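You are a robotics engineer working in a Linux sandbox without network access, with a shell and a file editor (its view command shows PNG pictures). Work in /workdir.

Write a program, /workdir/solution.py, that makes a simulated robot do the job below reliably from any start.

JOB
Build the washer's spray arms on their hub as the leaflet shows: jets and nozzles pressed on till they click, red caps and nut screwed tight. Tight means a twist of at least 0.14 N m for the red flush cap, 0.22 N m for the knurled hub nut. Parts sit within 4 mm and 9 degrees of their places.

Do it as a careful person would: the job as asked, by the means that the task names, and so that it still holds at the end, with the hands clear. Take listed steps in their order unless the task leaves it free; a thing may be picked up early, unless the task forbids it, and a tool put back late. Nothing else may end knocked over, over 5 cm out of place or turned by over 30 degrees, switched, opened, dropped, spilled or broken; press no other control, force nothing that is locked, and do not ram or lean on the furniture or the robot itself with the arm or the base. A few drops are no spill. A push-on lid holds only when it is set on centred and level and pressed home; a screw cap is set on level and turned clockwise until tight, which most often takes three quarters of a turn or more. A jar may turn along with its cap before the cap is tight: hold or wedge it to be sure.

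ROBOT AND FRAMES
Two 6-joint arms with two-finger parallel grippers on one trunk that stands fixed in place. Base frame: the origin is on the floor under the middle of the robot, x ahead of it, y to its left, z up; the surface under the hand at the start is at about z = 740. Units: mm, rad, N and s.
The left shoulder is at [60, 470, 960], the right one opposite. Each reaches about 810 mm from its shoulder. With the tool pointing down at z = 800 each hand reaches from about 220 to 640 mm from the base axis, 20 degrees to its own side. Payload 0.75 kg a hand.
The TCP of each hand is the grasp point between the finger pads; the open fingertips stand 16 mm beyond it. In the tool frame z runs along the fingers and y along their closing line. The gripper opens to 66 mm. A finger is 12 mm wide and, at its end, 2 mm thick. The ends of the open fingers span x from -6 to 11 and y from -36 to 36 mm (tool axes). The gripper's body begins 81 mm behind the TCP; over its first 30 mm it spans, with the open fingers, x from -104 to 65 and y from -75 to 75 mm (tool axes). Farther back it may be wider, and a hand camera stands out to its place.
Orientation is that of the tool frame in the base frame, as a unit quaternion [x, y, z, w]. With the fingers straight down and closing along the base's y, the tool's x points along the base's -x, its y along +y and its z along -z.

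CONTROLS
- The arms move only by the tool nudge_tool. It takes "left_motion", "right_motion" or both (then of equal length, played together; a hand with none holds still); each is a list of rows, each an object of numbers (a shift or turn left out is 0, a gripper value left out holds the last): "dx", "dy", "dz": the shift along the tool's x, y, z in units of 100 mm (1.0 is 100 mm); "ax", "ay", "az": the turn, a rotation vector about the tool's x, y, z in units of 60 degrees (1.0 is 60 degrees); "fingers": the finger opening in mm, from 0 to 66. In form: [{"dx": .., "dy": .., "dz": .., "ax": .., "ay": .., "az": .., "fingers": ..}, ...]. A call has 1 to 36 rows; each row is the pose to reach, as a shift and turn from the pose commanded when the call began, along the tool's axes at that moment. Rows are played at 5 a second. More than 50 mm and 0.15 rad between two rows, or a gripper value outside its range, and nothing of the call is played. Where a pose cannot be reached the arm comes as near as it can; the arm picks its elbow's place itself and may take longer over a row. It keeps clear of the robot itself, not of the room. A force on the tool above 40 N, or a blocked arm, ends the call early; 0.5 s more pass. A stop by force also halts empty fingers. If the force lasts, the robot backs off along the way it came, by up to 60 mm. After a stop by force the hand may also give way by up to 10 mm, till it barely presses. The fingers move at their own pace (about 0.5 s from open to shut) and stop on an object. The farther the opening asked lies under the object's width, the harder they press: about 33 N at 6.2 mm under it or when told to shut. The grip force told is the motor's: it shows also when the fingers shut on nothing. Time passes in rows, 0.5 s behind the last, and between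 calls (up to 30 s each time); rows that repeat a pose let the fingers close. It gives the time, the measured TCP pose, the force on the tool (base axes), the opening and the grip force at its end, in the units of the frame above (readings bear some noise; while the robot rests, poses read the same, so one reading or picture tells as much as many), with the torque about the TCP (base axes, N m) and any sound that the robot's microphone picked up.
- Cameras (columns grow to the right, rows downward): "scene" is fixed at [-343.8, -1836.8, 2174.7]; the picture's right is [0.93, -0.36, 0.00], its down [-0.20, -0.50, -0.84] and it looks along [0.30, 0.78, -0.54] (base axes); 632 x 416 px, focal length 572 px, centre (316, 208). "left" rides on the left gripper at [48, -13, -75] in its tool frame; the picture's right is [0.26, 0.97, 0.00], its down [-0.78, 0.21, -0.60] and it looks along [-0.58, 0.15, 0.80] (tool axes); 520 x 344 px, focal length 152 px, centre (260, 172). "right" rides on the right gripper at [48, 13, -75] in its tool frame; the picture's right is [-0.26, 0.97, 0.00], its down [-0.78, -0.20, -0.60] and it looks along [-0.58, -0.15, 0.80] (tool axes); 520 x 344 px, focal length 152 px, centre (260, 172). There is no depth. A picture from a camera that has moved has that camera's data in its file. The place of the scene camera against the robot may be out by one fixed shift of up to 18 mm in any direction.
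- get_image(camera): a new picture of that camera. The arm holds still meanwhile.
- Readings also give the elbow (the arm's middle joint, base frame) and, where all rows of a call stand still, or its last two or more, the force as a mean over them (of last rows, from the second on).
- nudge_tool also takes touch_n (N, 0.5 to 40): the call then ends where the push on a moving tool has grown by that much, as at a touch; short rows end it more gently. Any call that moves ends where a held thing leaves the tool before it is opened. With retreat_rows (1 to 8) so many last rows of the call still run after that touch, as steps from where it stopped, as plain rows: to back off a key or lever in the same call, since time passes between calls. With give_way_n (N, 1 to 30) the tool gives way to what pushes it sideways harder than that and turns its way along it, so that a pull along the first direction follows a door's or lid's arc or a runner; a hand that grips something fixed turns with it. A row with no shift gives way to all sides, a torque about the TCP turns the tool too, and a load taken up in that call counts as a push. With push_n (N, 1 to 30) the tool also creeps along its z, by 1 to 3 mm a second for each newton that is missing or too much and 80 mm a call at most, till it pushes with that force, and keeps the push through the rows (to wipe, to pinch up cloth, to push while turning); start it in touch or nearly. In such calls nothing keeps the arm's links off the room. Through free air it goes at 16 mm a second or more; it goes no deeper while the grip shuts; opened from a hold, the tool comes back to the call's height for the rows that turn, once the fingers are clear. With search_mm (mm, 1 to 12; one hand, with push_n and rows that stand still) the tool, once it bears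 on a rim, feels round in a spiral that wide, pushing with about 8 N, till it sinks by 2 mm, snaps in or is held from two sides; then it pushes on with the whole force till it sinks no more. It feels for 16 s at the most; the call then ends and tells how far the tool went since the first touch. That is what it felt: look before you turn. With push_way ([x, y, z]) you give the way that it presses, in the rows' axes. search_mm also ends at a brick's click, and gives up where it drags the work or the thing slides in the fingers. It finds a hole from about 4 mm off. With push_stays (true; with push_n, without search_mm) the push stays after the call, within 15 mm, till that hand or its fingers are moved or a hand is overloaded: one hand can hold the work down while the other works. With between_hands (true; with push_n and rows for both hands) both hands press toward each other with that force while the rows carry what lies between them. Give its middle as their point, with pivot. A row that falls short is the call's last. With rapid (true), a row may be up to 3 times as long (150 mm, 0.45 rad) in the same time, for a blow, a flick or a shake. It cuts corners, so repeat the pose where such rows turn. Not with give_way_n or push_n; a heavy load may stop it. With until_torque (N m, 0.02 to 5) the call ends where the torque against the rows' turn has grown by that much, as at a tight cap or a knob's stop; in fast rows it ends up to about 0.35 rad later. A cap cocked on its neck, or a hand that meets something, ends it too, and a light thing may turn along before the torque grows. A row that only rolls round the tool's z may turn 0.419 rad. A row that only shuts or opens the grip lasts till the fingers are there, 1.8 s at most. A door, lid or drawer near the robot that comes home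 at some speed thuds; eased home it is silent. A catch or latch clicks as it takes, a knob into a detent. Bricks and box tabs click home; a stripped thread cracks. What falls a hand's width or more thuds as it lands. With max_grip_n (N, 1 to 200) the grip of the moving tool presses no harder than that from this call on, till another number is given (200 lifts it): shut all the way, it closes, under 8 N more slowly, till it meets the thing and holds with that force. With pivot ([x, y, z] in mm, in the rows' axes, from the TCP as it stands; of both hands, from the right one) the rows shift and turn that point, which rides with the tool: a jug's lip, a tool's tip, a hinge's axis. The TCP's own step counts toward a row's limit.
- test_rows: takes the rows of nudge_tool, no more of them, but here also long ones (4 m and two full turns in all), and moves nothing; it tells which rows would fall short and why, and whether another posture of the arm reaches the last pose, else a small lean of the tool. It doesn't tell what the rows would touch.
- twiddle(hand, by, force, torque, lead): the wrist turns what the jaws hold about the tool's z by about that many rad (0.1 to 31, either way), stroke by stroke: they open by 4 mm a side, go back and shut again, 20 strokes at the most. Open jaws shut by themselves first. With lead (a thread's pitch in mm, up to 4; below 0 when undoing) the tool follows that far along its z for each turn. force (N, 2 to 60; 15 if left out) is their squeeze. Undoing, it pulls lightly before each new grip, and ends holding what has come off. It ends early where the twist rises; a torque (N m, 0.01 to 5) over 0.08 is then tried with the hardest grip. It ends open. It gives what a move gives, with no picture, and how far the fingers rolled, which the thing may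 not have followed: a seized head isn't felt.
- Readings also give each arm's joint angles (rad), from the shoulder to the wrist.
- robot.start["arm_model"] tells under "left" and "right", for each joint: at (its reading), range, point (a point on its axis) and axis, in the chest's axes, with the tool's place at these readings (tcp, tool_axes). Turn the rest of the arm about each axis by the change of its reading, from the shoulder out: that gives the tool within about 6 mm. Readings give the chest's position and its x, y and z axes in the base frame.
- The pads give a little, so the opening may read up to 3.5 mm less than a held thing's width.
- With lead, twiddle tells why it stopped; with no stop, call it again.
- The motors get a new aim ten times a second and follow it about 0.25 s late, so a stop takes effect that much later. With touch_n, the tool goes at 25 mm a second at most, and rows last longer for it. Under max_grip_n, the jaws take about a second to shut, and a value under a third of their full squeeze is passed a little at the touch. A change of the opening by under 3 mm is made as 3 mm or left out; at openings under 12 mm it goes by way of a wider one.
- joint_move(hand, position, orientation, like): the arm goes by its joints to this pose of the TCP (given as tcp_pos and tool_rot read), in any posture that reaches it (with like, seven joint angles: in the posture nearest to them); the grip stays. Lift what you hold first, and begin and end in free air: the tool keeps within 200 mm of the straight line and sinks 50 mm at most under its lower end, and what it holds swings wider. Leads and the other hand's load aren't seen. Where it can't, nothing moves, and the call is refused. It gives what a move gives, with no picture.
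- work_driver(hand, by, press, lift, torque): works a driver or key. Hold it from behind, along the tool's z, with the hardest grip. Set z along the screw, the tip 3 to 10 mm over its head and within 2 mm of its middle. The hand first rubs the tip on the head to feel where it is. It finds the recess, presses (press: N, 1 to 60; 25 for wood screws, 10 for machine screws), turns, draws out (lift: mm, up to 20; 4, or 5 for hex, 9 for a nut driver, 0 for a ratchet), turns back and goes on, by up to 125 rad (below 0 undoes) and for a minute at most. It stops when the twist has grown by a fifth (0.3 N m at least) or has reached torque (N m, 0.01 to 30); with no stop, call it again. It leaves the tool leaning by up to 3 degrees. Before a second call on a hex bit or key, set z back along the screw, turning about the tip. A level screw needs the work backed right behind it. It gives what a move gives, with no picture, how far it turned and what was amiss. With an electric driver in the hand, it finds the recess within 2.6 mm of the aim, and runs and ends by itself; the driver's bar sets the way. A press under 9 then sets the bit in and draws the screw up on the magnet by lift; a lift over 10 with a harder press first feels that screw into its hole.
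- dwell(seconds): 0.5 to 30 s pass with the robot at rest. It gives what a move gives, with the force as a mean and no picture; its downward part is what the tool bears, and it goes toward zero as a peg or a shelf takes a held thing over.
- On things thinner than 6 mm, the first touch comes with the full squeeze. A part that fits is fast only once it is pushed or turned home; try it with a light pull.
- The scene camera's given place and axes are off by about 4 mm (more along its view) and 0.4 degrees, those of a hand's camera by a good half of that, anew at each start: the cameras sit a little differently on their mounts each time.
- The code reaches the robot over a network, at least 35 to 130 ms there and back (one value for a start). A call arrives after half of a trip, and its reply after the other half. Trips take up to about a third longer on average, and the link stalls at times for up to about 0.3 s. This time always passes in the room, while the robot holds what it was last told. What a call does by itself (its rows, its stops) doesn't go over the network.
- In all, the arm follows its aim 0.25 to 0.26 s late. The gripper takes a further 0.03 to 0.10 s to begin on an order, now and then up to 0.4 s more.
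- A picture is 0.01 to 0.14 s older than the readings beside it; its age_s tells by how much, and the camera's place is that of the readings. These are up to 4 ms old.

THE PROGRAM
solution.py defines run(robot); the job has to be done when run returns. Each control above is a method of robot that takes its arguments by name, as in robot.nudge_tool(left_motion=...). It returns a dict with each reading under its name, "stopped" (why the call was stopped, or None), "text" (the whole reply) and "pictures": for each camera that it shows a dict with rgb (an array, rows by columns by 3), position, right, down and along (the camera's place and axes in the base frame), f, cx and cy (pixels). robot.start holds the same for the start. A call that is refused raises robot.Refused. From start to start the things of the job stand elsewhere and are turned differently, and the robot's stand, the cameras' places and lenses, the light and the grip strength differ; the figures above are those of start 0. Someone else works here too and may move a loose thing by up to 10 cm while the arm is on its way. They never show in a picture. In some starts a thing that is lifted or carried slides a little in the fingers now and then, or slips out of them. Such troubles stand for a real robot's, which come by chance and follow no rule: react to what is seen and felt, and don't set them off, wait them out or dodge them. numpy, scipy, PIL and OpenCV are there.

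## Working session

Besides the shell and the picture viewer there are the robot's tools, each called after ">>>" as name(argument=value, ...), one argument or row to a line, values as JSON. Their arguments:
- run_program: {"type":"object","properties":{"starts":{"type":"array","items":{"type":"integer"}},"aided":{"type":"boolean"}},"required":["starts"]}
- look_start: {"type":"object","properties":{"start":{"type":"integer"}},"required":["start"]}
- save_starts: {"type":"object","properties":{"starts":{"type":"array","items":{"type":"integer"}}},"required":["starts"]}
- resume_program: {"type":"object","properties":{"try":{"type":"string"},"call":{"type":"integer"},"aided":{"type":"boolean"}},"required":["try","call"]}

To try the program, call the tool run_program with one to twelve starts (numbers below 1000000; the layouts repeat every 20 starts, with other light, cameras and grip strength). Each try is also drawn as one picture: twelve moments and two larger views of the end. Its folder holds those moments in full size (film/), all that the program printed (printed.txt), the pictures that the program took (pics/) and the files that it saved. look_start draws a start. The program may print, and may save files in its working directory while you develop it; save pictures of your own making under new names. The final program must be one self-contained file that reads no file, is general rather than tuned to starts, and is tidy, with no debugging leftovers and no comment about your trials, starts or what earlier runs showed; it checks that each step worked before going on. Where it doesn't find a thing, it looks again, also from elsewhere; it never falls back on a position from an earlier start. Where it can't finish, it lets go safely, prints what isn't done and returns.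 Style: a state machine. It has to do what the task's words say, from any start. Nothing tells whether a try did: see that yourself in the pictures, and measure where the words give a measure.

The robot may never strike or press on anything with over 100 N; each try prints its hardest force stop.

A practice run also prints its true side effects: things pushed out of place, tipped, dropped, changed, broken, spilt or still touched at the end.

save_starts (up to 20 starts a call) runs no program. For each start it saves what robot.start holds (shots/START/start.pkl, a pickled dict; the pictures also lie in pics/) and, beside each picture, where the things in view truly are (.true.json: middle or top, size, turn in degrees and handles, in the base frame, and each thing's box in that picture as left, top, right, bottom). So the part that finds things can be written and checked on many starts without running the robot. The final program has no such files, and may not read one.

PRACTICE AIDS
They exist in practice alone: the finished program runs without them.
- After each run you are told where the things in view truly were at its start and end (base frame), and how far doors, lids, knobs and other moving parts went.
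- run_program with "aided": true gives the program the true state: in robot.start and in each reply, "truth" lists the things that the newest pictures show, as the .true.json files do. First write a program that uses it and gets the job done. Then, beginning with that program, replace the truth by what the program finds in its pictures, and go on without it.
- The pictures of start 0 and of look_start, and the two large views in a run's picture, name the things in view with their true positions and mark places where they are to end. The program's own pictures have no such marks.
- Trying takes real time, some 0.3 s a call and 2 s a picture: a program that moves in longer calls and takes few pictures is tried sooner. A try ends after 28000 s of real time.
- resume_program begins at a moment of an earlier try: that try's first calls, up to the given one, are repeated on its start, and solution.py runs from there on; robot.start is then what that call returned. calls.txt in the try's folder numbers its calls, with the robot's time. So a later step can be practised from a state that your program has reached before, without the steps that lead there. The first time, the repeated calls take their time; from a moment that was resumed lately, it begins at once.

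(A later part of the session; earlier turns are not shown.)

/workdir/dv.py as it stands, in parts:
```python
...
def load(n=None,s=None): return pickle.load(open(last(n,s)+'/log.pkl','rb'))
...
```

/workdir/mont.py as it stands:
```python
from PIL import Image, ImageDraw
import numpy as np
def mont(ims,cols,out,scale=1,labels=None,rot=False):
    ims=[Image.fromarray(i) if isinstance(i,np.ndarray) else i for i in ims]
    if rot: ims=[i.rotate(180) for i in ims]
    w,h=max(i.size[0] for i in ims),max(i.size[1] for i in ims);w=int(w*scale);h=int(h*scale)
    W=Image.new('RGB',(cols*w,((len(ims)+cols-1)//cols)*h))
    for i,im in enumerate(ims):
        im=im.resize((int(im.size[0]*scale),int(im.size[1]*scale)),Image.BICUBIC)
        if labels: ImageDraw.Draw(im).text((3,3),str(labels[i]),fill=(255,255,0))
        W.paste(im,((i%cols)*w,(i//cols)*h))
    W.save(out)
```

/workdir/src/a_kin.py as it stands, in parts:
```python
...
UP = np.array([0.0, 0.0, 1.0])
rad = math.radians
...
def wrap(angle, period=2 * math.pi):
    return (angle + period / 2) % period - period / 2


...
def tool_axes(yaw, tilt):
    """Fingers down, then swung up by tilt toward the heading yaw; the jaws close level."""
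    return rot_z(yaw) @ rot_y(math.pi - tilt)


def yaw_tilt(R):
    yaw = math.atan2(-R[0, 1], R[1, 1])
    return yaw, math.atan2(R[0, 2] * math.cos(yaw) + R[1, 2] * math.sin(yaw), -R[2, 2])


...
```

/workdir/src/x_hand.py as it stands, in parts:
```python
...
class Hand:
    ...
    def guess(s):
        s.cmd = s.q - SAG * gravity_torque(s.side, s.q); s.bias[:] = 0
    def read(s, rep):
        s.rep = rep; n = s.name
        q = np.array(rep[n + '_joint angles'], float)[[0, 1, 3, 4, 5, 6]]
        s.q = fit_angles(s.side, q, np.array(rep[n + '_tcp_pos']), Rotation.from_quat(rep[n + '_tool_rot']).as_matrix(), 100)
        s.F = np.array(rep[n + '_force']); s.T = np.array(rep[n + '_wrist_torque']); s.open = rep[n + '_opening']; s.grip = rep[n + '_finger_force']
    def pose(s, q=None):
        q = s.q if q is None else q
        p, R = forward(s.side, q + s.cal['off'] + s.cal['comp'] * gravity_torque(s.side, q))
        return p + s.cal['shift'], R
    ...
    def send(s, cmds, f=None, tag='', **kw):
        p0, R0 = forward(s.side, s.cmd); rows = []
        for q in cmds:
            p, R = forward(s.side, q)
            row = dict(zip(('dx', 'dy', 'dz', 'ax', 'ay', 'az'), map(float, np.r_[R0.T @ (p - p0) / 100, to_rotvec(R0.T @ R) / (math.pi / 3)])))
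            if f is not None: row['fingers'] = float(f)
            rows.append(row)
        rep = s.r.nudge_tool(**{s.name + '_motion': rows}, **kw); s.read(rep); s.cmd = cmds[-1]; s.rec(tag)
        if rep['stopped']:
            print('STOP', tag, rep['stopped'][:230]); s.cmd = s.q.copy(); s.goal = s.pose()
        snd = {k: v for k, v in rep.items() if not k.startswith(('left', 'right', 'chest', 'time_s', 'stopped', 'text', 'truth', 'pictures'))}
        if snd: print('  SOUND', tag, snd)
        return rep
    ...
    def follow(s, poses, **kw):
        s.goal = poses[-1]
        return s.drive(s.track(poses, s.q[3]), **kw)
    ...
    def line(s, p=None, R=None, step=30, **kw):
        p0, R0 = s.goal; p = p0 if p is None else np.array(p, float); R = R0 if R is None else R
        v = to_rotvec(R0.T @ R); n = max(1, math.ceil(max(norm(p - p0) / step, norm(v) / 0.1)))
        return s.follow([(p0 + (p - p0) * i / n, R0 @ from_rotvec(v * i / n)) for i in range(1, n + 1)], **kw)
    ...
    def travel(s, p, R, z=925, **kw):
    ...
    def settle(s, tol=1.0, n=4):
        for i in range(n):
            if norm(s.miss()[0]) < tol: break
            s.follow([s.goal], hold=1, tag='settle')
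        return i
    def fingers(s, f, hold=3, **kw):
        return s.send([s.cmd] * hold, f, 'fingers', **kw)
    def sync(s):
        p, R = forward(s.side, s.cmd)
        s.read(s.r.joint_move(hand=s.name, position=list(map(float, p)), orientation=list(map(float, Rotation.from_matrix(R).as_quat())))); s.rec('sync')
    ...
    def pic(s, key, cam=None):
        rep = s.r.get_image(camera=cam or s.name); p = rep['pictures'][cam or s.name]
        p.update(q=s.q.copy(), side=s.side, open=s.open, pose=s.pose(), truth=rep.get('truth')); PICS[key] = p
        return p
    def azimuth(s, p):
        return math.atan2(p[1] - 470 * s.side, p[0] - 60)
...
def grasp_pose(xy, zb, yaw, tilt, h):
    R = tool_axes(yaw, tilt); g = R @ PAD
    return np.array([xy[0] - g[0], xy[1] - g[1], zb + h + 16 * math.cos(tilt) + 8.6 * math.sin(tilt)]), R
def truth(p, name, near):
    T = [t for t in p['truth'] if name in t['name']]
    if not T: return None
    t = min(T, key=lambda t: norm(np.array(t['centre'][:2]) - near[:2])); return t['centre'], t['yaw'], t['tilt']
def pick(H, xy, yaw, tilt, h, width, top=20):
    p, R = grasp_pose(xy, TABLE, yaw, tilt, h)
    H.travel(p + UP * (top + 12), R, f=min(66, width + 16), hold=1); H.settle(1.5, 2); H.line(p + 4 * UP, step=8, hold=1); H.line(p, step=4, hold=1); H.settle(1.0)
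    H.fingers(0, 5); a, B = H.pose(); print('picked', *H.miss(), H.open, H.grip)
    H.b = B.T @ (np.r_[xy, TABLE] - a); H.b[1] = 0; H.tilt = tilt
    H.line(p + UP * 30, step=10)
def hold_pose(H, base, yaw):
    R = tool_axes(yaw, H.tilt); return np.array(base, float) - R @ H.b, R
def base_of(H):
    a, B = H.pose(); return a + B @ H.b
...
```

>>> resume_program(
  try="011_start0",
  call=184,
  aided=true,
)

```text
start 0: the program ran to its end; ended at 343 s after 64 calls; force stops 1, the hardest at 47 N; side effects: none; picture: runs/012_start0/film.png
truly, at the start (base frame, mm): grey wash arm middle [501.0, 338.0, 756.0], turned 1.0 degrees; black rinse arm middle [430.0, -178.0, 752.0], turned 0.0 degrees; green spacer middle [437.0, -243.0, 753.0], turned -52.0 degrees; white thrust ring middle [555.0, 261.0, 744.0], turned 20.0 degrees; white thrust ring middle [629.0, 213.0, 744.0], turned 131.0 degrees; blue jet middle [385.0, 593.0, 749.0], turned 18.0 degrees; blue jet middle [502.0, 415.0, 749.0], turned 17.0 degrees; blue jet middle [695.0, 466.0, 749.0], turned -66.0 degrees; blue jet middle [390.0, 462.0, 749.0], turned -26.0 degrees; red flush cap middle [331.0, 469.0, 748.0], turned -65.0 degrees; red flush cap middle [604.0, 432.0, 748.0], turned -29.0 degrees; yellow nozzle middle [425.0, -129.0, 748.0], turned 18.0 degrees; yellow nozzle middle [321.0, -24.0, 748.0], turned 177.0 degrees; yellow nozzle middle [548.0, -225.0, 748.0], turned -10.0 degrees; yellow nozzle middle [323.0, 143.0, 748.0], turned 46.0 degrees; yellow nozzle middle [372.0, 148.0, 748.0], turned -154.0 degrees
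truly, at the end (base frame, mm): grey wash arm middle [470.0, 100.0, 795.0], turned -93.0 degrees; black rinse arm middle [430.0, -178.0, 752.0], turned 0.0 degrees; green spacer middle [437.0, -243.0, 753.0], turned -52.0 degrees; white thrust ring middle [629.0, 213.0, 744.0], turned 131.0 degrees; blue jet middle [468.0, 50.0, 812.0], turned -52.0 degrees; blue jet middle [475.0, 195.0, 812.0], turned -22.0 degrees; blue jet middle [460.0, -12.0, 812.0], turned -26.0 degrees; blue jet middle [472.0, 150.0, 812.0], turned -55.0 degrees; yellow nozzle middle [425.0, -129.0, 748.0], turned 18.0 degrees; yellow nozzle middle [321.0, -24.0, 748.0], turned 177.0 degrees; yellow nozzle middle [548.0, -225.0, 748.0], turned -10.0 degrees; yellow nozzle middle [372.0, 148.0, 748.0], turned -154.0 degrees; yellow nozzle middle [504.0, -333.0, 748.0], turned -88.0 degrees; knurled hub nut middle [412.0, -69.0, 748.0], turned 130.0 degrees; leaflet middle [812.0, 85.0, 873.0], turned -89.0 degrees; red clip middle [400.0, -515.0, 752.0], turned -90.0 degrees
6.1 23.7] [8.81, -5.43, 23.36]
30 [-0.98  3.96 -1.69] [ 9.  -6.  29.1] [8.89, -6.0, 27.3]
34 [-1.5   4.23 -1.91] [ 8.9 -5.7 31.1] [8.73, -5.3, 31.83]
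38 [-1.68  4.4  -2.02] [10.9 -6.  34.4] [11.11, -7.42, 34.93]
STOP press stopped in row 3 (left hand): the force on the tool passed its limit at 47 N (the readings are from after the stop); the commanded pose is now the measured one
  SOUND press {'heard': 'snap', 'stops so far': '1, the hardest at 47 N'}
42 [0. 0. 0.] [-1.2 -0.6  0.3] [11.4, -6.73, 39.05]
([471.0, 150.0, 812.0], -53.0, 0)
  SOUND  {'stops so far': '1, the hardest at 47 N'}
  SOUND fingers {'stops so far': '1, the hardest at 47 N'}
  SOUND  {'stops so far': '1, the hardest at 47 N'}
([472.0, 150.0, 812.0], -53.0, 0)
  SOUND  {'stops so far': '1, the hardest at 47 N'}
  SOUND settle {'stops so far': '1, the hardest at 47 N'}
  SOUND settle {'stops so far': '1, the hardest at 47 N'}
  SOUND settle {'stops so far': '1, the hardest at 47 N'}
  SOUND  {'stops so far': '1, the hardest at 47 N'}
  SOUND settle {'stops so far': '1, the hardest at 47 N'}
  SOUND fingers {'stops so far': '1, the hardest at 47 N'}
grip [-1.24 -0.05 -1.23] [ 0.02  0.18 -0.14] 17.8
  SOUND press {'stops so far': '1, the hardest at 47 N'}
5 [-0.66 -1.04 -0.06] [-1.9  2.3  4.9] [-3.26, 3.83, 5.31]
  SOUND press {'stops so far': '1, the hardest at 47 N'}
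10 [-0.87 -0.94 -0.25] [ 4.  -7.3  5.5] [3.88, -7.19, 4.44]
  SOUND press {'stops so far': '1, the hardest at 47 N'}
15 [-1.07 -0.95 -0.36] [ 5.  -8.5  8.8] [4.48, -8.22, 8.35]
  SOUND press {'stops so far': '1, the hardest at 47 N'}
20 [-1.69 -0.75 -0.5 ] [  6.6 -10.7  13. ] [6.57, -10.75, 11.94]
  SOUND press {'stops so far': '1, the hardest at 47 N'}
25 [-1.98 -0.75 -0.49] [ 1.1 -2.5 14.4] [1.81, -2.56, 13.99]
  SOUND press {'heard': 'snap', 'stops so far': '1, the hardest at 47 N'}
30 [-2.28 -0.72 -1.28] [  8.1 -13.2  18.1] [8.08, -12.11, 17.75]
  SOUND press {'stops so far': '1, the hardest at 47 N'}
34 [-3.68  0.11 -3.5 ] [ 7.6 -9.3 19.1] [9.08, -13.26, 19.9]
  SOUND press {'stops so far': '1, the hardest at 47 N'}
38 [-3.95 -0.01 -4.03] [ 2.2 -2.7 21.9] [1.92, -4.32, 21.98]
  SOUND press {'stops so far': '1, the hardest at 47 N'}
42 [-3.98 -0.01 -4.24] [  9.6 -11.5  27.1] [9.9, -13.84, 26.82]
([467.0, 50.0, 811.0], -52.0, 0)
  SOUND  {'stops so far': '1, the hardest at 47 N'}
  SOUND fingers {'stops so far': '1, the hardest at 47 N'}
  SOUND  {'stops so far': '1, the hardest at 47 N'}
([468.0, 50.0, 812.0], -52.0, 0)
```

```bash
cd /workdir && cat $(ls -d runs/* | tail -1)/printed.txt | cut -c1-250
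```

```text
pull [ 1.77 -0.57  0.9 ] [-0.3  -0.44 -0.05] 17.4
3 [ 3.66 -0.58  3.69] [ 0.1  1.1 -4.2]
6 [ 4.2  -0.41  3.91] [-0.2  0.8  0.4]
10 [ 7.   -0.1   5.38] [ 2.6  1.3 -1.4]
([474.0, 194.0, 819.0], -17.0, 2)
5 [-0.3   0.5  -0.48] [-3.9  4.   5.4] [-2.72, 3.93, 5.67]
10 [-0.17  0.81 -1.48] [-1.2  2.1  8.9] [-0.97, 0.83, 8.82]
15 [-1.89  1.06 -1.21] [ 8.2 -4.9  7.4] [8.33, -5.53, 6.41]
20 [-2.97  1.39 -1.03] [ 9.4 -7.7  8.6] [9.81, -7.29, 8.93]
  SOUND press {'heard': 'snap'}
25 [-4.19  2.11 -4.16] [ 8.7 -6.8 18.9] [8.83, -4.91, 18.23]
30 [-6.39  3.24 -6.  ] [13.3 -8.7 13.3] [12.61, -9.8, 13.77]
34 [-7.27  3.35 -6.43] [ 13.6 -11.5  16.3] [13.95, -10.91, 16.49]
38 [-7.25  3.46 -6.52] [11.7 -8.9 17.8] [11.42, -8.95, 16.92]
42 [-7.66  3.51 -6.56] [13.8 -9.6 20. ] [12.91, -9.77, 19.43]
([462.0, 196.0, 809.0], -16.0, 5)
([466.0, 195.0, 812.0], -17.0, 0)
tip [ 0.31 -0.27  0.59] [ 0.09 -0.01 -0.12] 0.0
5 [-0.67  1.24 -0.24] [2.  0.1 8.3] [1.75, -0.76, 7.73]
10 [-0.84  2.11 -0.86] [-3.4  2.3 10.7] [-2.31, 2.8, 10.88]
15 [-0.47  2.7  -1.37] [-1.2  2.5 14.7] [-0.5, 2.44, 14.69]
20 [-0.48  3.57 -1.49] [ 5.8 -4.2 19.8] [5.65, -3.03, 19.67]
25 [-0.79  3.76 -1.59] [ 8.5 -6.1 23.7] [8.81, -5.43, 23.36]
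30 [-0.98  3.96 -1.69] [ 9.  -6.  29.1] [8.89, -6.0, 27.3]
34 [-1.5   4.23 -1.91] [ 8.9 -5.7 31.1] [8.73, -5.3, 31.83]
38 [-1.68  4.4  -2.02] [10.9 -6.  34.4] [11.11, -7.42, 34.93]
STOP press stopped in row 3 (left hand): the force on the tool passed its limit at 47 N (the readings are from after the stop); the commanded pose is now the measured one
  SOUND press {'heard': 'snap', 'stops so far': '1, the hardest at 47 N'}
42 [0. 0. 0.] [-1.2 -0.6  0.3] [11.4, -6.73, 39.05]
([471.0, 150.0, 812.0], -53.0, 0)
  SOUND  {'stops so far': '1, the hardest at 47 N'}
  SOUND fingers {'stops so far': '1, the hardest at 47 N'}
  SOUND  {'stops so far': '1, the hardest at 47 N'}
([472.0, 150.0, 812.0], -53.0, 0)
  SOUND  {'stops so far': '1, the hardest at 47 N'}
  SOUND settle {'stops so far': '1, the hardest at 47 N'}
  SOUND settle {'stops so far': '1, the hardest at 47 N'}
  SOUND settle {'stops so far': '1, the hardest at 47 N'}
  SOUND  {'stops so far': '1, the hardest at 47 N'}
  SOUND settle {'stops so far': '1, the hardest at 47 N'}
  SOUND fingers {'stops so far': '1, the hardest at 47 N'}
grip [-1.24 -0.05 -1.23] [ 0.02  0.18 -0.14] 17.8
  SOUND press {'stops so far': '1, the hardest at 47 N'}
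5 [-0.66 -1.04 -0.06] [-1.9  2.3  4.9] [-3.26, 3.83, 5.31]
  SOUND press {'stops so far': '1, the hardest at 47 N'}
10 [-0.87 -0.94 -0.25] [ 4.  -7.3  5.5] [3.88, -7.19, 4.44]
  SOUND press {'stops so far': '1, the hardest at 47 N'}
15 [-1.07 -0.95 -0.36] [ 5.  -8.5  8.8] [4.48, -8.22, 8.35]
  SOUND press {'stops so far': '1, the hardest at 47 N'}
20 [-1.69 -0.75 -0.5 ] [  6.6 -10.7  13. ] [6.57, -10.75, 11.94]
  SOUND press {'stops so far': '1, the hardest at 47 N'}
25 [-1.98 -0.75 -0.49] [ 1.1 -2.5 14.4] [1.81, -2.56, 13.99]
  SOUND press {'heard': 'snap', 'stops so far': '1, the hardest at 47 N'}
30 [-2.28 -0.72 -1.28] [  8.1 -13.2  18.1] [8.08, -12.11, 17.75]
  SOUND press {'stops so far': '1, the hardest at 47 N'}
34 [-3.68  0.11 -3.5 ] [ 7.6 -9.3 19.1] [9.08, -13.26, 19.9]
  SOUND press {'stops so far': '1, the hardest at 47 N'}
38 [-3.95 -0.01 -4.03] [ 2.2 -2.7 21.9] [1.92, -4.32, 21.98]
  SOUND press {'stops so far': '1, the hardest at 47 N'}
42 [-3.98 -0.01 -4.24] [  9.6 -11.5  27.1] [9.9, -13.84, 26.82]
([467.0, 50.0, 811.0], -52.0, 0)
  SOUND  {'stops so far': '1, the hardest at 47 N'}
  SOUND fingers {'stops so far': '1, the hardest at 47 N'}
  SOUND  {'stops so far': '1, the hardest at 47 N'}
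([468.0, 50.0, 812.0], -52.0, 0)
```

```bash
cd /workdir && sed -i "s/'truth', 'pictures'))}/'truth', 'pictures', 'stops'))}/" src/x_hand.py && cat > src/e9.py <<'EOF'
HUB=np.array([470.,100.])
def screw(L,c,mid,half,width,n,key,name,F=4):
    z=base_of(L)[2]
    for k in range(n):
        if k:
            L.fingers(width+10,2); ys=np.linspace(mid-half,mid+half,9)[1:]
            L.follow([hold_pose(L,[*c,z],y) for y in ys],hold=1); L.settle(1.2,2); L.fingers(0,3)
        out=[]
        for part in np.split(np.linspace(mid+half,mid-half,13)[1:],3):
            rep=L.follow([hold_pose(L,[*c,z],y) for y in part],force=[np.array([0,0,-F])]*4,hold=1,learn=False,tag='turn')
            out.append('%.2f/%.0f'%(L.T@L.pose()[1][:,2],1e3*(L.cmd[5]-L.q[5])))
        b=base_of(L); print(k,out,b,L.F,L.open,truth(L.pic('%s%d'%(key,k)),name,c))
        L.follow([L.pose()],learn=False); z=max(b[2],z-0.5); c=b[:2]
def main(robot):
    L=Hand(robot,'left'); L.sync()
    xy=np.array([331,469.]); c=HUB+[0,152]
    pick(L,xy,rad(0),rad(0),4,28,20); mid=L.azimuth(c); half=rad(45)
    L.travel(*hold_pose(L,[*c,830],mid+half),z=930,hold=1); L.settle(); print(truth(L.pic('cap_over'),'cap',c),base_of(L))
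    for z in (818,812,809,806,803):
        L.line(*hold_pose(L,[*c,z],mid+half),step=3,hold=1,learn=z>815); print(z,base_of(L),L.F)
    print(truth(L.pic('cap_down'),'cap',c))
    screw(L,c,mid,half,28,9,'cap','cap')
    L.fingers(44); L.line(L.goal[0]+UP*40,step=20); print(truth(L.pic('cap_on'),'cap',c))
EOF
cat src/a_kin.py src/x_hand.py src/e9.py > solution.py
```

```text
(no output)
```

>>> resume_program(
  try="009_start0",
  call=74,
  aided=true,
)

```text
start 0: the program ran to its end; ended at 267 s after 92 calls; force stops 0; side effects: none; picture: runs/013_start0/film.png
truly, at the start (base frame, mm): grey wash arm middle [501.0, 338.0, 756.0], turned 1.0 degrees; black rinse arm middle [430.0, -178.0, 752.0], turned 0.0 degrees; green spacer middle [437.0, -243.0, 753.0], turned -52.0 degrees; white thrust ring middle [555.0, 261.0, 744.0], turned 20.0 degrees; white thrust ring middle [629.0, 213.0, 744.0], turned 131.0 degrees; blue jet middle [385.0, 593.0, 749.0], turned 18.0 degrees; blue jet middle [502.0, 415.0, 749.0], turned 17.0 degrees; blue jet middle [695.0, 466.0, 749.0], turned -66.0 degrees; blue jet middle [390.0, 462.0, 749.0], turned -26.0 degrees; red flush cap middle [331.0, 469.0, 748.0], turned -65.0 degrees; red flush cap middle [604.0, 432.0, 748.0], turned -29.0 degrees; yellow nozzle middle [425.0, -129.0, 748.0], turned 18.0 degrees; yellow nozzle middle [321.0, -24.0, 748.0], turned 177.0 degrees; yellow nozzle middle [548.0, -225.0, 748.0], turned -10.0 degrees; yellow nozzle middle [323.0, 143.0, 748.0], turned 46.0 degrees; yellow nozzle middle [372.0, 148.0, 748.0], turned -154.0 degrees
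truly, at the end (base frame, mm): grey wash arm middle [470.0, 100.0, 795.0], turned -87.0 degrees; black rinse arm middle [430.0, -178.0, 752.0], turned 0.0 degrees; green spacer middle [437.0, -243.0, 753.0], turned -52.0 degrees; white thrust ring middle [629.0, 213.0, 744.0], turned 131.0 degrees; red flush cap middle [462.0, 253.0, 812.0], turned -145.0 degrees; red flush cap middle [604.0, 432.0, 748.0], turned -29.0 degrees; yellow nozzle middle [425.0, -129.0, 748.0], turned 18.0 degrees; yellow nozzle middle [321.0, -24.0, 748.0], turned 177.0 degrees; yellow nozzle middle [548.0, -225.0, 748.0], turned -10.0 degrees; yellow nozzle middle [323.0, 143.0, 748.0], turned 46.0 degrees; yellow nozzle middle [372.0, 148.0, 748.0], turned -154.0 degrees; yellow nozzle middle [504.0, -333.0, 748.0], turned -88.0 degrees; knurled hub nut middle [412.0, -69.0, 748.0], turned 130.0 degrees; red clip middle [400.0, -515.0, 752.0], turned -90.0 degrees; blue stacking post middle [470.0, -520.0, 775.0], turned -90.0 degrees; leaflet middle [812.0, 85.0, 873.0], turned -89.0 degrees
picked [-0.16 -1.47  0.08] [-0.4   0.18  0.51] 26.6 33.0
([470.0, 252.0, 838.0], -49.0, 1) [470.11 251.98 830.53]
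818 [470.1  250.53 818.09] [ 0.9 -1.3  2.2]
812 [470.32 252.79 812.62] [ 0.9 -0.7  1.5]
809 [470.59 252.33 809.15] [ 0.1 -0.1  2.4]
806 [470.4  253.07 806.03] [1.2 1.  3.8]
803 [471.06 253.38 804.72] [1.  1.  4.7]
([471.0, 253.0, 813.0], -50.0, 1)
0 ['-0.08/-4', '-0.05/-6', '-0.10/-9'] [470.04 253.69 801.5 ] [ 7.9 -3.2  0. ] 26.6 ([470.0, 254.0, 810.0], -141.0, 3)
1 ['-0.10/-2', '-0.13/-7', '-0.13/-4'] [468.58 252.48 802.5 ] [ 6.3 -5.1  0.3] 26.5 ([468.0, 254.0, 814.0], 129.0, 1)
2 ['-0.03/-4', '-0.08/-2', '-0.06/-2'] [466.56 253.44 800.79] [ 5.  -2.3  0.1] 26.5 ([466.0, 253.0, 812.0], 38.0, 1)
3 ['-0.14/-8', '-0.06/-3', '-0.14/-13'] [464.82 252.45 800.98] [ 4.1 -3.   0.6] 26.4 ([464.0, 253.0, 813.0], -52.0, 1)
4 ['-0.11/-5', '-0.04/-5', '-0.05/-2'] [463.83 253.48 799.66] [ 7.4 -3.4 -1.4] 26.4 ([464.0, 253.0, 811.0], -142.0, 1)
5 ['-0.16/-3', '-0.11/-8', '-0.12/-14'] [461.86 251.67 800.25] [ 5.8 -4.9  0.4] 26.3 ([461.0, 253.0, 812.0], 127.0, 1)
6 ['-0.15/-7', '-0.07/-7', '-0.09/-5'] [461.01 253.76 798.83] [ 7.6 -2.9  0.3] 26.3 ([461.0, 253.0, 811.0], 36.0, 1)
7 ['-0.08/-7', '-0.11/-8', '-0.05/-8'] [460.71 253.93 799.43] [ 6.5 -3.2 -0.5] 26.3 ([461.0, 253.0, 812.0], -54.0, 1)
8 ['-0.10/-4', '-0.05/2', '-0.15/-14'] [460.43 253.46 799.75] [ 5.5 -3.3 -0.4] 26.3 ([461.0, 253.0, 812.0], -144.0, 0)
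([462.0, 253.0, 812.0], -145.0, 0)
```

```bash
cd /workdir && python -c "
from dv import *
LOG,P=load()
ks=['cap_over','cap_down','cap0','cap4','cap8','cap_on']
mont([P[k]['rgb'][::-1,::-1][110:290,160:360] for k in ks],6,'v/a.png',1.6,labels=ks)
"
cat > src/e10.py <<'EOF'
HUB=np.array([470.,100.])
def main(robot):
    L=Hand(robot,'left'); L.sync(); L.tilt=0
    c=np.array([462,253.]); mid=L.azimuth(c); half=rad(45)
    p,R=grasp_pose(c,804,mid+half,0,4); p[:2]=c
    L.b=R.T@(np.r_[c,804]-p)
    L.travel(p+UP*25,R,z=880,f=44,hold=1); L.settle(); L.line(p,step=5,hold=1); L.settle(); L.fingers(0,4)
    for k,F in enumerate((8,8,8,12,12)):
        z=base_of(L)[2]
        if k:
            L.follow([L.pose()],learn=False); L.fingers(40,2); z=804; ys=np.linspace(mid-half,mid+half,9)[1:]
            L.follow([hold_pose(L,[*c,z],y) for y in ys],hold=1); L.settle(1.2,2); L.fingers(0,3)
        out=[]
        for part in np.split(np.linspace(mid+half,mid-half,13)[1:],3):
            rep=L.follow([hold_pose(L,[*c,min(z,base_of(L)[2])],y) for y in part],force=[np.array([0,0,-F])]*4,hold=1,learn=False,tag='turn')
            out.append('%.2f/%.0f'%(L.T@L.pose()[1][:,2],1e3*(L.cmd[5]-L.q[5])))
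        b=base_of(L); t=truth(L.pic('c%d'%k),'cap',c); print(k,out,b,L.F,L.open,t); c=np.array(t[0][:2])
    L.follow([L.pose()],learn=False)
    rep=robot.twiddle(hand='left',by=9,force=25,torque=0.25,lead=1.5); L.read(rep); print(rep['text'][:300],'...',rep['text'][-500:]); L.guess(); L.goal=L.pose()
    L.line(L.goal[0]+UP*40,step=20); print(truth(L.pic('cap_on'),'cap',c))
EOF
cat src/a_kin.py src/x_hand.py src/e10.py > solution.py; tail -1 runs/013_start0/calls.txt
```

```text
166 266.8 s get_image
```

View /workdir/v/a.png

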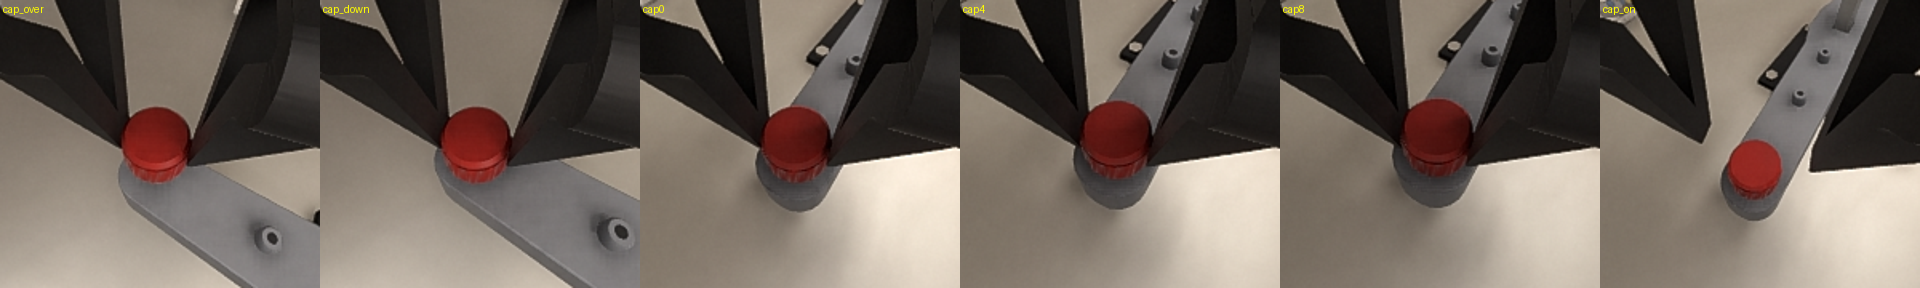

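>>> resume_program(
  try="013_start0",
  call=166,
  aided=true,
)

```text
start 0: the program ran to its end; ended at 353 s after 53 calls; force stops 0; side effects: none; picture: runs/014_start0/film.png
truly, at the start (base frame, mm): grey wash arm middle [501.0, 338.0, 756.0], turned 1.0 degrees; black rinse arm middle [430.0, -178.0, 752.0], turned 0.0 degrees; green spacer middle [437.0, -243.0, 753.0], turned -52.0 degrees; white thrust ring middle [555.0, 261.0, 744.0], turned 20.0 degrees; white thrust ring middle [629.0, 213.0, 744.0], turned 131.0 degrees; blue jet middle [385.0, 593.0, 749.0], turned 18.0 degrees; blue jet middle [502.0, 415.0, 749.0], turned 17.0 degrees; blue jet middle [695.0, 466.0, 749.0], turned -66.0 degrees; blue jet middle [390.0, 462.0, 749.0], turned -26.0 degrees; red flush cap middle [331.0, 469.0, 748.0], turned -65.0 degrees; red flush cap middle [604.0, 432.0, 748.0], turned -29.0 degrees; yellow nozzle middle [425.0, -129.0, 748.0], turned 18.0 degrees; yellow nozzle middle [321.0, -24.0, 748.0], turned 177.0 degrees; yellow nozzle middle [548.0, -225.0, 748.0], turned -10.0 degrees; yellow nozzle middle [323.0, 143.0, 748.0], turned 46.0 degrees; yellow nozzle middle [372.0, 148.0, 748.0], turned -154.0 degrees
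truly, at the end (base frame, mm): grey wash arm middle [470.0, 100.0, 795.0], turned -92.0 degrees; black rinse arm middle [430.0, -178.0, 752.0], turned 0.0 degrees; green spacer middle [437.0, -243.0, 753.0], turned -52.0 degrees; white thrust ring middle [629.0, 213.0, 744.0], turned 131.0 degrees; blue jet middle [502.0, 415.0, 749.0], turned 17.0 degrees; blue jet middle [695.0, 466.0, 749.0], turned -66.0 degrees; red flush cap middle [475.0, 253.0, 811.0], turned -51.0 degrees; red flush cap middle [604.0, 432.0, 748.0], turned -29.0 degrees; yellow nozzle middle [425.0, -129.0, 748.0], turned 18.0 degrees; yellow nozzle middle [321.0, -24.0, 748.0], turned 177.0 degrees; yellow nozzle middle [323.0, 143.0, 748.0], turned 46.0 degrees; yellow nozzle middle [372.0, 148.0, 748.0], turned -154.0 degrees; yellow nozzle middle [504.0, -333.0, 748.0], turned -88.0 degrees; knurled hub nut middle [412.0, -69.0, 748.0], turned 130.0 degrees; red clip middle [400.0, -515.0, 752.0], turned -90.0 degrees; blue stacking post middle [470.0, -520.0, 775.0], turned -90.0 degrees
0 ['-0.15/-5', '-0.12/-4', '-0.06/-14'] [462.64 253.38 798.03] [ 5.1 -2.6  2.1] 26.1 ([462.0, 253.0, 807.0], 125.0, 2)
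1 ['-0.12/-12', '-0.05/-7', '-0.10/-5'] [462.45 255.96 796.79] [0.6 0.9 6.8] 26.1 ([463.0, 254.0, 805.0], 33.0, 2)
2 ['-0.13/-7', '-0.21/-15', '-0.06/-1'] [465.05 257.22 804.41] [0.4 0.7 0.5] 25.5 ([466.0, 253.0, 812.0], -48.0, 0)
STOP turn stopped in row 7 (left hand): the held thing left the tool; the commanded pose is now the measured one
3 ['-0.05/-9', '0.05/0', '-0.15/-14'] [466.33 269.27 794.68] [-10.8  11.7  11.9] 0.0 ([604.0, 432.0, 748.0], -29.0, 0)
4 ['-0.05/3', '-0.05/-4', '-0.02/-1'] [596.52 431.09 764.7 ] [-6.7  0.2  1.2] 0.0 ([604.0, 432.0, 748.0], -29.0, 0)
time_s: 351.6
left_tcp_pos: [597.7, 430.4, 785.1]
left_tool_rot: [0.614, 0.789, -0.012, -0.026]
left_force: [-9.3, 1.1, 0.8]
left_mean force: [-10.17, 0.58, 1.24]
left_wrist_torque: [0.07, -0.07, 0.06]
left_opening: 0.0
left_finger_force: 26.2
left_joint angles: [0.077, 0.906, 0.0, 1.054, -0.009, 1. ...  [299.4, -358.5, 1049.2]
right_tool_rot: [0.007, 1.0, -0.02, -0.007]
right_force: [-0.8, -0.7, 0.7]
right_mean force: [0.09, -0.32, -0.09]
right_wrist_torque: [0.0, -0.01, -0.04]
right_opening: 66.0
right_finger_force: 0.0
right_joint angles: [0.459, -0.291, 0.0, 1.916, -0.03, 1.55, 0.473]
right_elbow: [34.0, -482.9, 1264.0]
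chest position: [0.2, 0.1, 960.0]
chest axes: [[1.0, 0.0, 0.0], [0.0, 1.0, 0.0], [0.0, 0.0, 1.0]]
fingers rolled: 0.0
strokes: 0
stopped: the jaws are shut, and hold nothing
([604.0, 432.0, 748.0], -29.0, 0)
```

```bash
cd /workdir && cat > src/e11.py <<'EOF'
HUB=np.array([470.,100.])
def main(robot):
    L=Hand(robot,'left'); L.sync(); L.tilt=0
    c=np.array([475,253.]); mid=L.azimuth(c); half=rad(45)
    def grip(y):
        p,R=grasp_pose(c,803,y,0,3); L.b=R.T@(np.r_[c,803]-p)
        L.travel(p+UP*20,R,z=850,f=44,hold=1); L.settle(); L.line(p,step=5,hold=1); L.settle(); L.fingers(0,4)
    def show(tag):
        print(tag,'yaw %.1f'%np.degrees(yaw_tilt(L.pose()[1])[0]),'T %.2f lag %.0f'%(L.T@L.pose()[1][:,2],1e3*(L.cmd[5]-L.q[5])),base_of(L),L.open,truth(L.pic(tag),'cap',c))
    grip(mid); show('a')
    for k in range(1,9):
        L.follow([hold_pose(L,[*c,803],mid-rad(1.5*k))],hold=2,learn=False); show('cw%d'%k)
    L.follow([L.pose()],learn=False); L.fingers(44,2); c=np.array(truth(L.pic('x'),'cap',c)[0][:2])
    for T in (0.15,0.25,0.35):
        grip(mid+half); show('b')
        rep=L.follow([hold_pose(L,[*c,803],mid+half-rad(2*k)) for k in range(1,20)],hold=1,learn=False,until_torque=T); show('T%g'%T)
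        L.follow([L.pose()],learn=False); L.fingers(44,2); c=np.array(truth(L.pic('x'),'cap',c)[0][:2])
    grip(mid-half); show('c')
    for k in range(1,9):
        L.follow([hold_pose(L,[*c,803],mid-half+rad(1.5*k*(1+k/4)))],hold=2,learn=False); show('ccw%d'%k)
    L.follow([L.pose()],learn=False); L.fingers(44,2)
EOF
cat src/a_kin.py src/x_hand.py src/e11.py > solution.py; tail -1 runs/014_start0/calls.txt
```

```text
219 352.6 s get_image
```

>>> resume_program(
  try="014_start0",
  call=219,
  aided=true,
)

```text
start 0: the program ran to its end; ended at 458 s after 105 calls; force stops 0; side effects: none; picture: runs/015_start0/film.png
truly, at the start (base frame, mm): grey wash arm middle [501.0, 338.0, 756.0], turned 1.0 degrees; black rinse arm middle [430.0, -178.0, 752.0], turned 0.0 degrees; green spacer middle [437.0, -243.0, 753.0], turned -52.0 degrees; white thrust ring middle [555.0, 261.0, 744.0], turned 20.0 degrees; white thrust ring middle [629.0, 213.0, 744.0], turned 131.0 degrees; blue jet middle [385.0, 593.0, 749.0], turned 18.0 degrees; blue jet middle [502.0, 415.0, 749.0], turned 17.0 degrees; blue jet middle [695.0, 466.0, 749.0], turned -66.0 degrees; blue jet middle [390.0, 462.0, 749.0], turned -26.0 degrees; red flush cap middle [331.0, 469.0, 748.0], turned -65.0 degrees; red flush cap middle [604.0, 432.0, 748.0], turned -29.0 degrees; yellow nozzle middle [425.0, -129.0, 748.0], turned 18.0 degrees; yellow nozzle middle [321.0, -24.0, 748.0], turned 177.0 degrees; yellow nozzle middle [548.0, -225.0, 748.0], turned -10.0 degrees; yellow nozzle middle [323.0, 143.0, 748.0], turned 46.0 degrees; yellow nozzle middle [372.0, 148.0, 748.0], turned -154.0 degrees
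truly, at the end (base frame, mm): grey wash arm middle [470.0, 100.0, 795.0], turned -89.0 degrees; black rinse arm middle [430.0, -178.0, 752.0], turned 0.0 degrees; green spacer middle [437.0, -243.0, 753.0], turned -52.0 degrees; white thrust ring middle [629.0, 213.0, 744.0], turned 131.0 degrees; blue jet middle [502.0, 415.0, 749.0], turned 17.0 degrees; blue jet middle [695.0, 466.0, 749.0], turned -66.0 degrees; red flush cap middle [468.0, 253.0, 811.0], turned -22.0 degrees; red flush cap middle [604.0, 432.0, 748.0], turned -29.0 degrees; yellow nozzle middle [425.0, -129.0, 748.0], turned 18.0 degrees; yellow nozzle middle [321.0, -24.0, 748.0], turned 177.0 degrees; yellow nozzle middle [372.0, 148.0, 748.0], turned -154.0 degrees; yellow nozzle middle [504.0, -333.0, 748.0], turned -88.0 degrees; knurled hub nut middle [412.0, -69.0, 748.0], turned 130.0 degrees; red clip middle [400.0, -515.0, 752.0], turned -90.0 degrees; blue stacking post middle [470.0, -520.0, 775.0], turned -90.0 degrees; leaflet middle [812.0, 85.0, 873.0], turned -89.0 degrees
a yaw -27.6 T -0.14 lag -1 [473.05 253.37 802.04] 26.6 ([475.0, 253.0, 811.0], -51.0, 0)
cw1 yaw -29.2 T 0.02 lag -3 [476.78 253.3  804.03] 26.6 ([478.0, 252.0, 813.0], -52.0, 1)
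cw2 yaw -30.3 T -0.14 lag -3 [475.83 253.37 803.36] 26.5 ([477.0, 253.0, 812.0], -52.0, 0)
cw3 yaw -31.4 T -0.17 lag -13 [476.59 253.66 803.26] 26.5 ([478.0, 253.0, 812.0], -52.0, 0)
cw4 yaw -33.3 T -0.13 lag -5 [475.19 253.83 803.15] 26.3 ([477.0, 253.0, 812.0], -52.0, 0)
cw5 yaw -34.8 T -0.20 lag -6 [475.   253.92 803.34] 26.2 ([477.0, 253.0, 812.0], -52.0, 0)
cw6 yaw -36.1 T -0.16 lag -6 [475.17 254.06 803.35] 26.1 ([477.0, 253.0, 812.0], -52.0, 0)
cw7 yaw -37.3 T -0.30 lag -13 [476.3  254.46 803.64] 26.1 ([478.0, 253.0, 813.0], -52.0, 1)
cw8 yaw -38.8 T -0.35 lag -15 [476.93 254.86 802.95] 26.1 ([479.0, 253.0, 812.0], -53.0, 0)
b yaw 17.7 T -0.07 lag -1 [476.86 252.49 803.77] 26.4 ([477.0, 253.0, 812.0], -52.0, 0)
STOP  stopped in row 3 (left hand): the torque grew by the amount asked; the commanded pose is now the measured one
T0.15 yaw 16.6 T 0.17 lag 0 [478.96 252.69 803.65] 26.4 ([479.0, 253.0, 812.0], -53.0, 0)
b yaw 17.3 T -0.09 lag -1 [476.13 252.79 802.64] 26.5 ([476.0, 253.0, 811.0], -51.0, 0)
STOP  stopped in row 16 (left hand): the torque grew by the amount asked; the commanded pose is now the measured one
T0.25 yaw -11.0 T 0.13 lag 0 [476.98 253.25 803.37] 26.2 ([480.0, 253.0, 812.0], -53.0, 0)
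b yaw 17.0 T -0.00 lag -8 [473.37 252.91 803.82] 26.6 ([474.0, 253.0, 812.0], -51.0, 0)
T0.35 yaw -19.8 T -0.42 lag -17 [476.53 253.97 804.56] 26.6 ([481.0, 252.0, 812.0], -54.0, 0)
c yaw -72.6 T -0.02 lag -6 [468.42 252.83 802.3 ] 26.7 ([468.0, 253.0, 811.0], -48.0, 0)
ccw1 yaw -71.2 T 0.18 lag 5 [464.43 252.76 802.43] 26.7 ([464.0, 253.0, 811.0], -47.0, 1)
ccw2 yaw -68.6 T 0.18 lag 2 [466.93 252.28 802.47] 26.4 ([466.0, 253.0, 811.0], -48.0, 0)
ccw3 yaw -65.3 T 0.19 lag 1 [466.34 252.81 802.67] 26.3 ([466.0, 253.0, 811.0], -48.0, 0)
ccw4 yaw -61.4 T 0.33 lag 7 [466.11 252.57 802.97] 26.2 ([466.0, 253.0, 811.0], -46.0, 0)
ccw5 yaw -56.4 T 0.34 lag 4 [466.18 252.42 802.99] 26.2 ([466.0, 253.0, 811.0], -41.0, 0)
ccw6 yaw -50.6 T 0.32 lag 2 [466.17 252.6  803.18] 26.2 ([466.0, 253.0, 812.0], -35.0, 0)
ccw7 yaw -43.9 T 0.19 lag -2 [466.84 252.68 803.29] 26.2 ([466.0, 253.0, 812.0], -29.0, 0)
ccw8 yaw -37.0 T 0.19 lag 4 [467.58 252.45 803.28] 26.2 ([467.0, 253.0, 812.0], -22.0, 0)
```

```bash
cd /workdir && cat > src/e12.py <<'EOF'
HUB=np.array([470.,100.])
def on_shaft(H,yaw,zb,name,width):
    H.travel(*hold_pose(H,[*HUB,880],yaw),z=915,hold=1); H.settle()
    for z in (868,858,848,zb+2):
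        if z>zb: H.line(*hold_pose(H,[*HUB,z],yaw),step=5,hold=1,learn=z>860); print(z,base_of(H),H.F)
    H.fingers(min(66,width+14)); H.line(H.goal[0]+UP*(885-zb),step=20); print(truth(H.pic(name+'_on'),name,HUB))
def main(robot):
    L=Hand(robot,'left'); R=Hand(robot,'right'); L.sync(); R.sync()
    L.travel([330,450,1000],tool_axes(0,0))
    pick(R,np.array([437,-243.]),rad(20),rad(42),8,34,28); on_shaft(R,rad(54),803,'spacer',34)
    pick(R,np.array([430,-178.]),rad(0),rad(35),3,42,28)
    R.travel(*hold_pose(R,[278,40,770],rad(90)),z=930,hold=1); R.line(*hold_pose(R,[278,40,740.5],rad(90)),step=6,hold=1); R.fingers(58); R.line(R.goal[0]+UP*50); t=truth(R.pic('relay'),'rinse',HUB); print(t)
    R.travel([330,-400,1000],tool_axes(0,0))
    pick(L,np.array(t[0][:2]),rad(wrap(t[1],180)%180-180),rad(35),3,42,28); on_shaft(L,0,829,'rinse',42)
    for k,(xy,dx,tilt) in enumerate((((372,148),132,35),((323,143),-91,30))):
        xy=np.array(xy,float); t=truth(L.pic('x'),'rinse',HUB); a=rad(wrap(t[1],180)); peg=HUB+dx*np.array([np.cos(a),np.sin(a)])
        pick(L,xy,L.azimuth(xy),rad(tilt),3.5,16,20); yaw=L.azimuth(peg)
        L.travel(*hold_pose(L,[*peg,870],yaw),z=920,hold=1); L.settle(); print(peg,truth(L.pic('noz_over%d'%k),'nozzle',peg),base_of(L))
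        for z in (858,853,849,846):
            L.line(*hold_pose(L,[*peg,z],yaw),step=3,hold=1,learn=z>855); print(z,base_of(L),L.F)
        for F in (5,10,14,18,22,26,30):
            b=base_of(L); rep=L.follow([hold_pose(L,[*b[:2],min(b[2],846)],yaw)],force=[np.array([0,0,-F])],hold=2,learn=False,tag='press'); print(F,base_of(L),L.F,L.open)
            if 'heard' in rep: break
        print(truth(L.pic('noz_press%d'%k),'nozzle',peg))
        L.follow([L.pose()],hold=1,learn=False); L.fingers(32); L.line(L.goal[0]+UP*40,step=20); print(truth(L.pic('noz_on%d'%k),'nozzle',peg))
    pick(L,np.array([629,213.]),rad(-20),rad(35),2,40,10); on_shaft(L,rad(-60),845,'ring',40)
    L.travel([330,450,1000],tool_axes(0,0))
EOF
cat src/a_kin.py src/x_hand.py src/e12.py > solution.py
```

```text
(no output)
```

>>> resume_program(
  try="009_start0",
  call=74,
  aided=true,
)

```text
start 0: the program ran to its end; ended at 336 s after 138 calls; force stops 1, the hardest at 40 N; side effects: none; picture: runs/016_start0/film.png
truly, at the start (base frame, mm): grey wash arm middle [501.0, 338.0, 756.0], turned 1.0 degrees; black rinse arm middle [430.0, -178.0, 752.0], turned 0.0 degrees; green spacer middle [437.0, -243.0, 753.0], turned -52.0 degrees; white thrust ring middle [555.0, 261.0, 744.0], turned 20.0 degrees; white thrust ring middle [629.0, 213.0, 744.0], turned 131.0 degrees; blue jet middle [385.0, 593.0, 749.0], turned 18.0 degrees; blue jet middle [502.0, 415.0, 749.0], turned 17.0 degrees; blue jet middle [695.0, 466.0, 749.0], turned -66.0 degrees; blue jet middle [390.0, 462.0, 749.0], turned -26.0 degrees; red flush cap middle [331.0, 469.0, 748.0], turned -65.0 degrees; red flush cap middle [604.0, 432.0, 748.0], turned -29.0 degrees; yellow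 nozzle middle [425.0, -129.0, 748.0], turned 18.0 degrees; yellow nozzle middle [321.0, -24.0, 748.0], turned 177.0 degrees; yellow nozzle middle [548.0, -225.0, 748.0], turned -10.0 degrees; yellow nozzle middle [323.0, 143.0, 748.0], turned 46.0 degrees; yellow nozzle middle [372.0, 148.0, 748.0], turned -154.0 degrees
truly, at the end (base frame, mm): grey wash arm middle [470.0, 100.0, 795.0], turned -90.0 degrees; black rinse arm middle [470.0, 100.0, 841.0], turned -180.0 degrees; green spacer middle [469.0, 100.0, 816.0], turned -39.0 degrees; white thrust ring middle [470.0, 100.0, 849.0], turned 91.0 degrees; yellow nozzle middle [425.0, -129.0, 748.0], turned 18.0 degrees; yellow nozzle middle [321.0, -24.0, 748.0], turned 177.0 degrees; yellow nozzle middle [504.0, -333.0, 748.0], turned -88.0 degrees; knurled hub nut middle [412.0, -69.0, 748.0], turned 130.0 degrees; red clip middle [400.0, -515.0, 752.0], turned -90.0 degrees; blue stacking post middle [470.0, -520.0, 775.0], turned -90.0 degrees; green divider middle [465.0, -586.0, 776.0], turned 0.0 degrees; blue stacking post middle [540.0, -520.0, 775.0], turned -90.0 degrees; divider stand middle [465.0, -640.0, 753.0], turned -90.0 degrees
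ked [0.25 1.91 0.54] [-0.1   0.14  0.46] 32.1 33.0
868 [470.09  99.83 870.16] [-1.2 -2.9 -0.1]
858 [469.52 101.51 858.82] [0.9 2.7 1.7]
848 [469.62 101.23 848.71] [-3.1 -4.6  0.8]
805 [474.85 106.3  840.15] [-10.6 -15.4  20.5]
([470.0, 100.0, 816.0], -39.0, 0)
picked [0.95 0.18 0.79] [ 0.09 -0.04 -0.31] 41.6 33.4
([279.0, 40.0, 752.0], 89.0, 0)
picked [-0.5  -1.17 -0.07] [ 0.09 -0.14 -0.11] 41.6 33.2
868 [470.3   99.84 868.43] [ 2.1 -0.1  1.9]
858 [469.14  98.99 858.59] [ 1.  -1.4  1.8]
848 [469.82  99.27 848.08] [ 1.2 -1.8  2. ]
831 [469.8   99.67 831.8 ] [ 0.1 -1.7  2.1]
([470.0, 100.0, 841.0], -180.0, 0)
picked [-0.07 -0.46  0.56] [ 0.08 -0.28 -0.02] 14.5 32.5
[602. 100.] ([602.0, 100.0, 876.0], -142.0, 0) [601.84  99.69 869.43]
858 [602.14  99.79 858.73] [ 0.6 -1.   3.5]
853 [603.01 100.68 853.52] [ 0.7 -1.2  3.5]
849 [602.59 100.99 849.43] [ 3.1 -1.3  3.1]
846 [602.53 100.22 847.23] [ 0.9 -1.2  2.3]
5 [601.66 101.04 844.56] [-4.7  1.8  4.2] 14.5
10 [597.94 102.69 838.57] [ 9.3 -7.1  4.7] 14.5
14 [596.01 104.22 835.76] [ 16.4 -11.1   7.5] 14.4
18 [595.47 104.91 835.45] [15.1 -9.5 10.1] 14.5
22 [591.4  107.75 831.6 ] [ 15.8 -10.4  12.5] 14.6
26 [586.88 119.01 824.93] [14.4 -9.7 14. ] 14.4
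STOP press stopped in row 3 (left hand): the force on the tool passed its limit at 40 N (the readings are from after the stop); the commanded pose is now the measured one
30 [587.15 118.29 827.42] [-3.8  3.8  4.4] 14.4
([592.0, 115.0, 841.0], -128.0, 77)
  SOUND fingers {'heard': 'thud'}
([323.0, 143.0, 748.0], 46.0, 0)
picked [ 1.17  0.77 -0.48] [ 0.48 -0.08  0.25] 14.8 33.3
[379.12 104.76] ([381.0, 105.0, 879.0], 49.0, 1) [380.23 103.97 871.09]
858 [379.8  105.02 858.65] [ 2.  -0.6  3.9]
853 [378.02 104.19 853.4 ] [ 0.9 -1.2  2.4]
849 [378.25 104.54 850.19] [0.7 0.  4.1]
846 [378.3  104.51 848.31] [-0.5  1.6  5.5]
5 [378.31 105.53 846.55] [0.6 1.2 9.9] 14.7
10 [375.14 109.71 840.71] [ 1.   3.6 12. ] 14.6
14 [366.83 117.59 832.25] [0.8 0.3 6.3] 14.6
18 [353.6  133.76 814.3 ] [ 0.9 -0.4  2.3] 14.5
22 [334.92 153.61 791.57] [ 1.1 -1.5  1.1] 14.5
26 [314.75 177.71 768.76] [ 2.3 -0.5  2.7] 14.5
30 [293.97 206.43 745.77] [-0.3 -1.4  1. ] 14.5
([296.0, 203.0, 759.0], 35.0, 107)
([289.0, 199.0, 748.0], 59.0, 128)
picked [-0.77 -0.9  -0.22] [ 0.03  0.33 -0.14] 38.8 33.5
868 [470.53  99.45 868.61] [ 1.3 -1.   2.6]
858 [470.05  99.94 858.64] [ 0.5 -0.4  2.6]
848 [469.98 100.43 848.89] [ 1.6 -0.9  2.6]
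847 [470.1  100.06 847.79] [-5.6  4.7  1. ]
([470.0, 100.0, 774.0], 35.0, 0)
```

```bash
cd /workdir && head -22 $(ls -d runs/* | tail -1)/printed.txt | cut -c1-250; tail -1 $(ls -d runs/* | tail -1)/calls.txt
```

```text
picked [0.25 1.91 0.54] [-0.1   0.14  0.46] 32.1 33.0
868 [470.09  99.83 870.16] [-1.2 -2.9 -0.1]
858 [469.52 101.51 858.82] [0.9 2.7 1.7]
848 [469.62 101.23 848.71] [-3.1 -4.6  0.8]
805 [474.85 106.3  840.15] [-10.6 -15.4  20.5]
([470.0, 100.0, 816.0], -39.0, 0)
picked [0.95 0.18 0.79] [ 0.09 -0.04 -0.31] 41.6 33.4
([279.0, 40.0, 752.0], 89.0, 0)
picked [-0.5  -1.17 -0.07] [ 0.09 -0.14 -0.11] 41.6 33.2
868 [470.3   99.84 868.43] [ 2.1 -0.1  1.9]
858 [469.14  98.99 858.59] [ 1.  -1.4  1.8]
848 [469.82  99.27 848.08] [ 1.2 -1.8  2. ]
831 [469.8   99.67 831.8 ] [ 0.1 -1.7  2.1]
([470.0, 100.0, 841.0], -180.0, 0)
picked [-0.07 -0.46  0.56] [ 0.08 -0.28 -0.02] 14.5 32.5
[602. 100.] ([602.0, 100.0, 876.0], -142.0, 0) [601.84  99.69 869.43]
858 [602.14  99.79 858.73] [ 0.6 -1.   3.5]
853 [603.01 100.68 853.52] [ 0.7 -1.2  3.5]
849 [602.59 100.99 849.43] [ 3.1 -1.3  3.1]
846 [602.53 100.22 847.23] [ 0.9 -1.2  2.3]
5 [601.66 101.04 844.56] [-4.7  1.8  4.2] 14.5
10 [597.94 102.69 838.57] [ 9.3 -7.1  4.7] 14.5
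212 336.1 s nudge_tool
```

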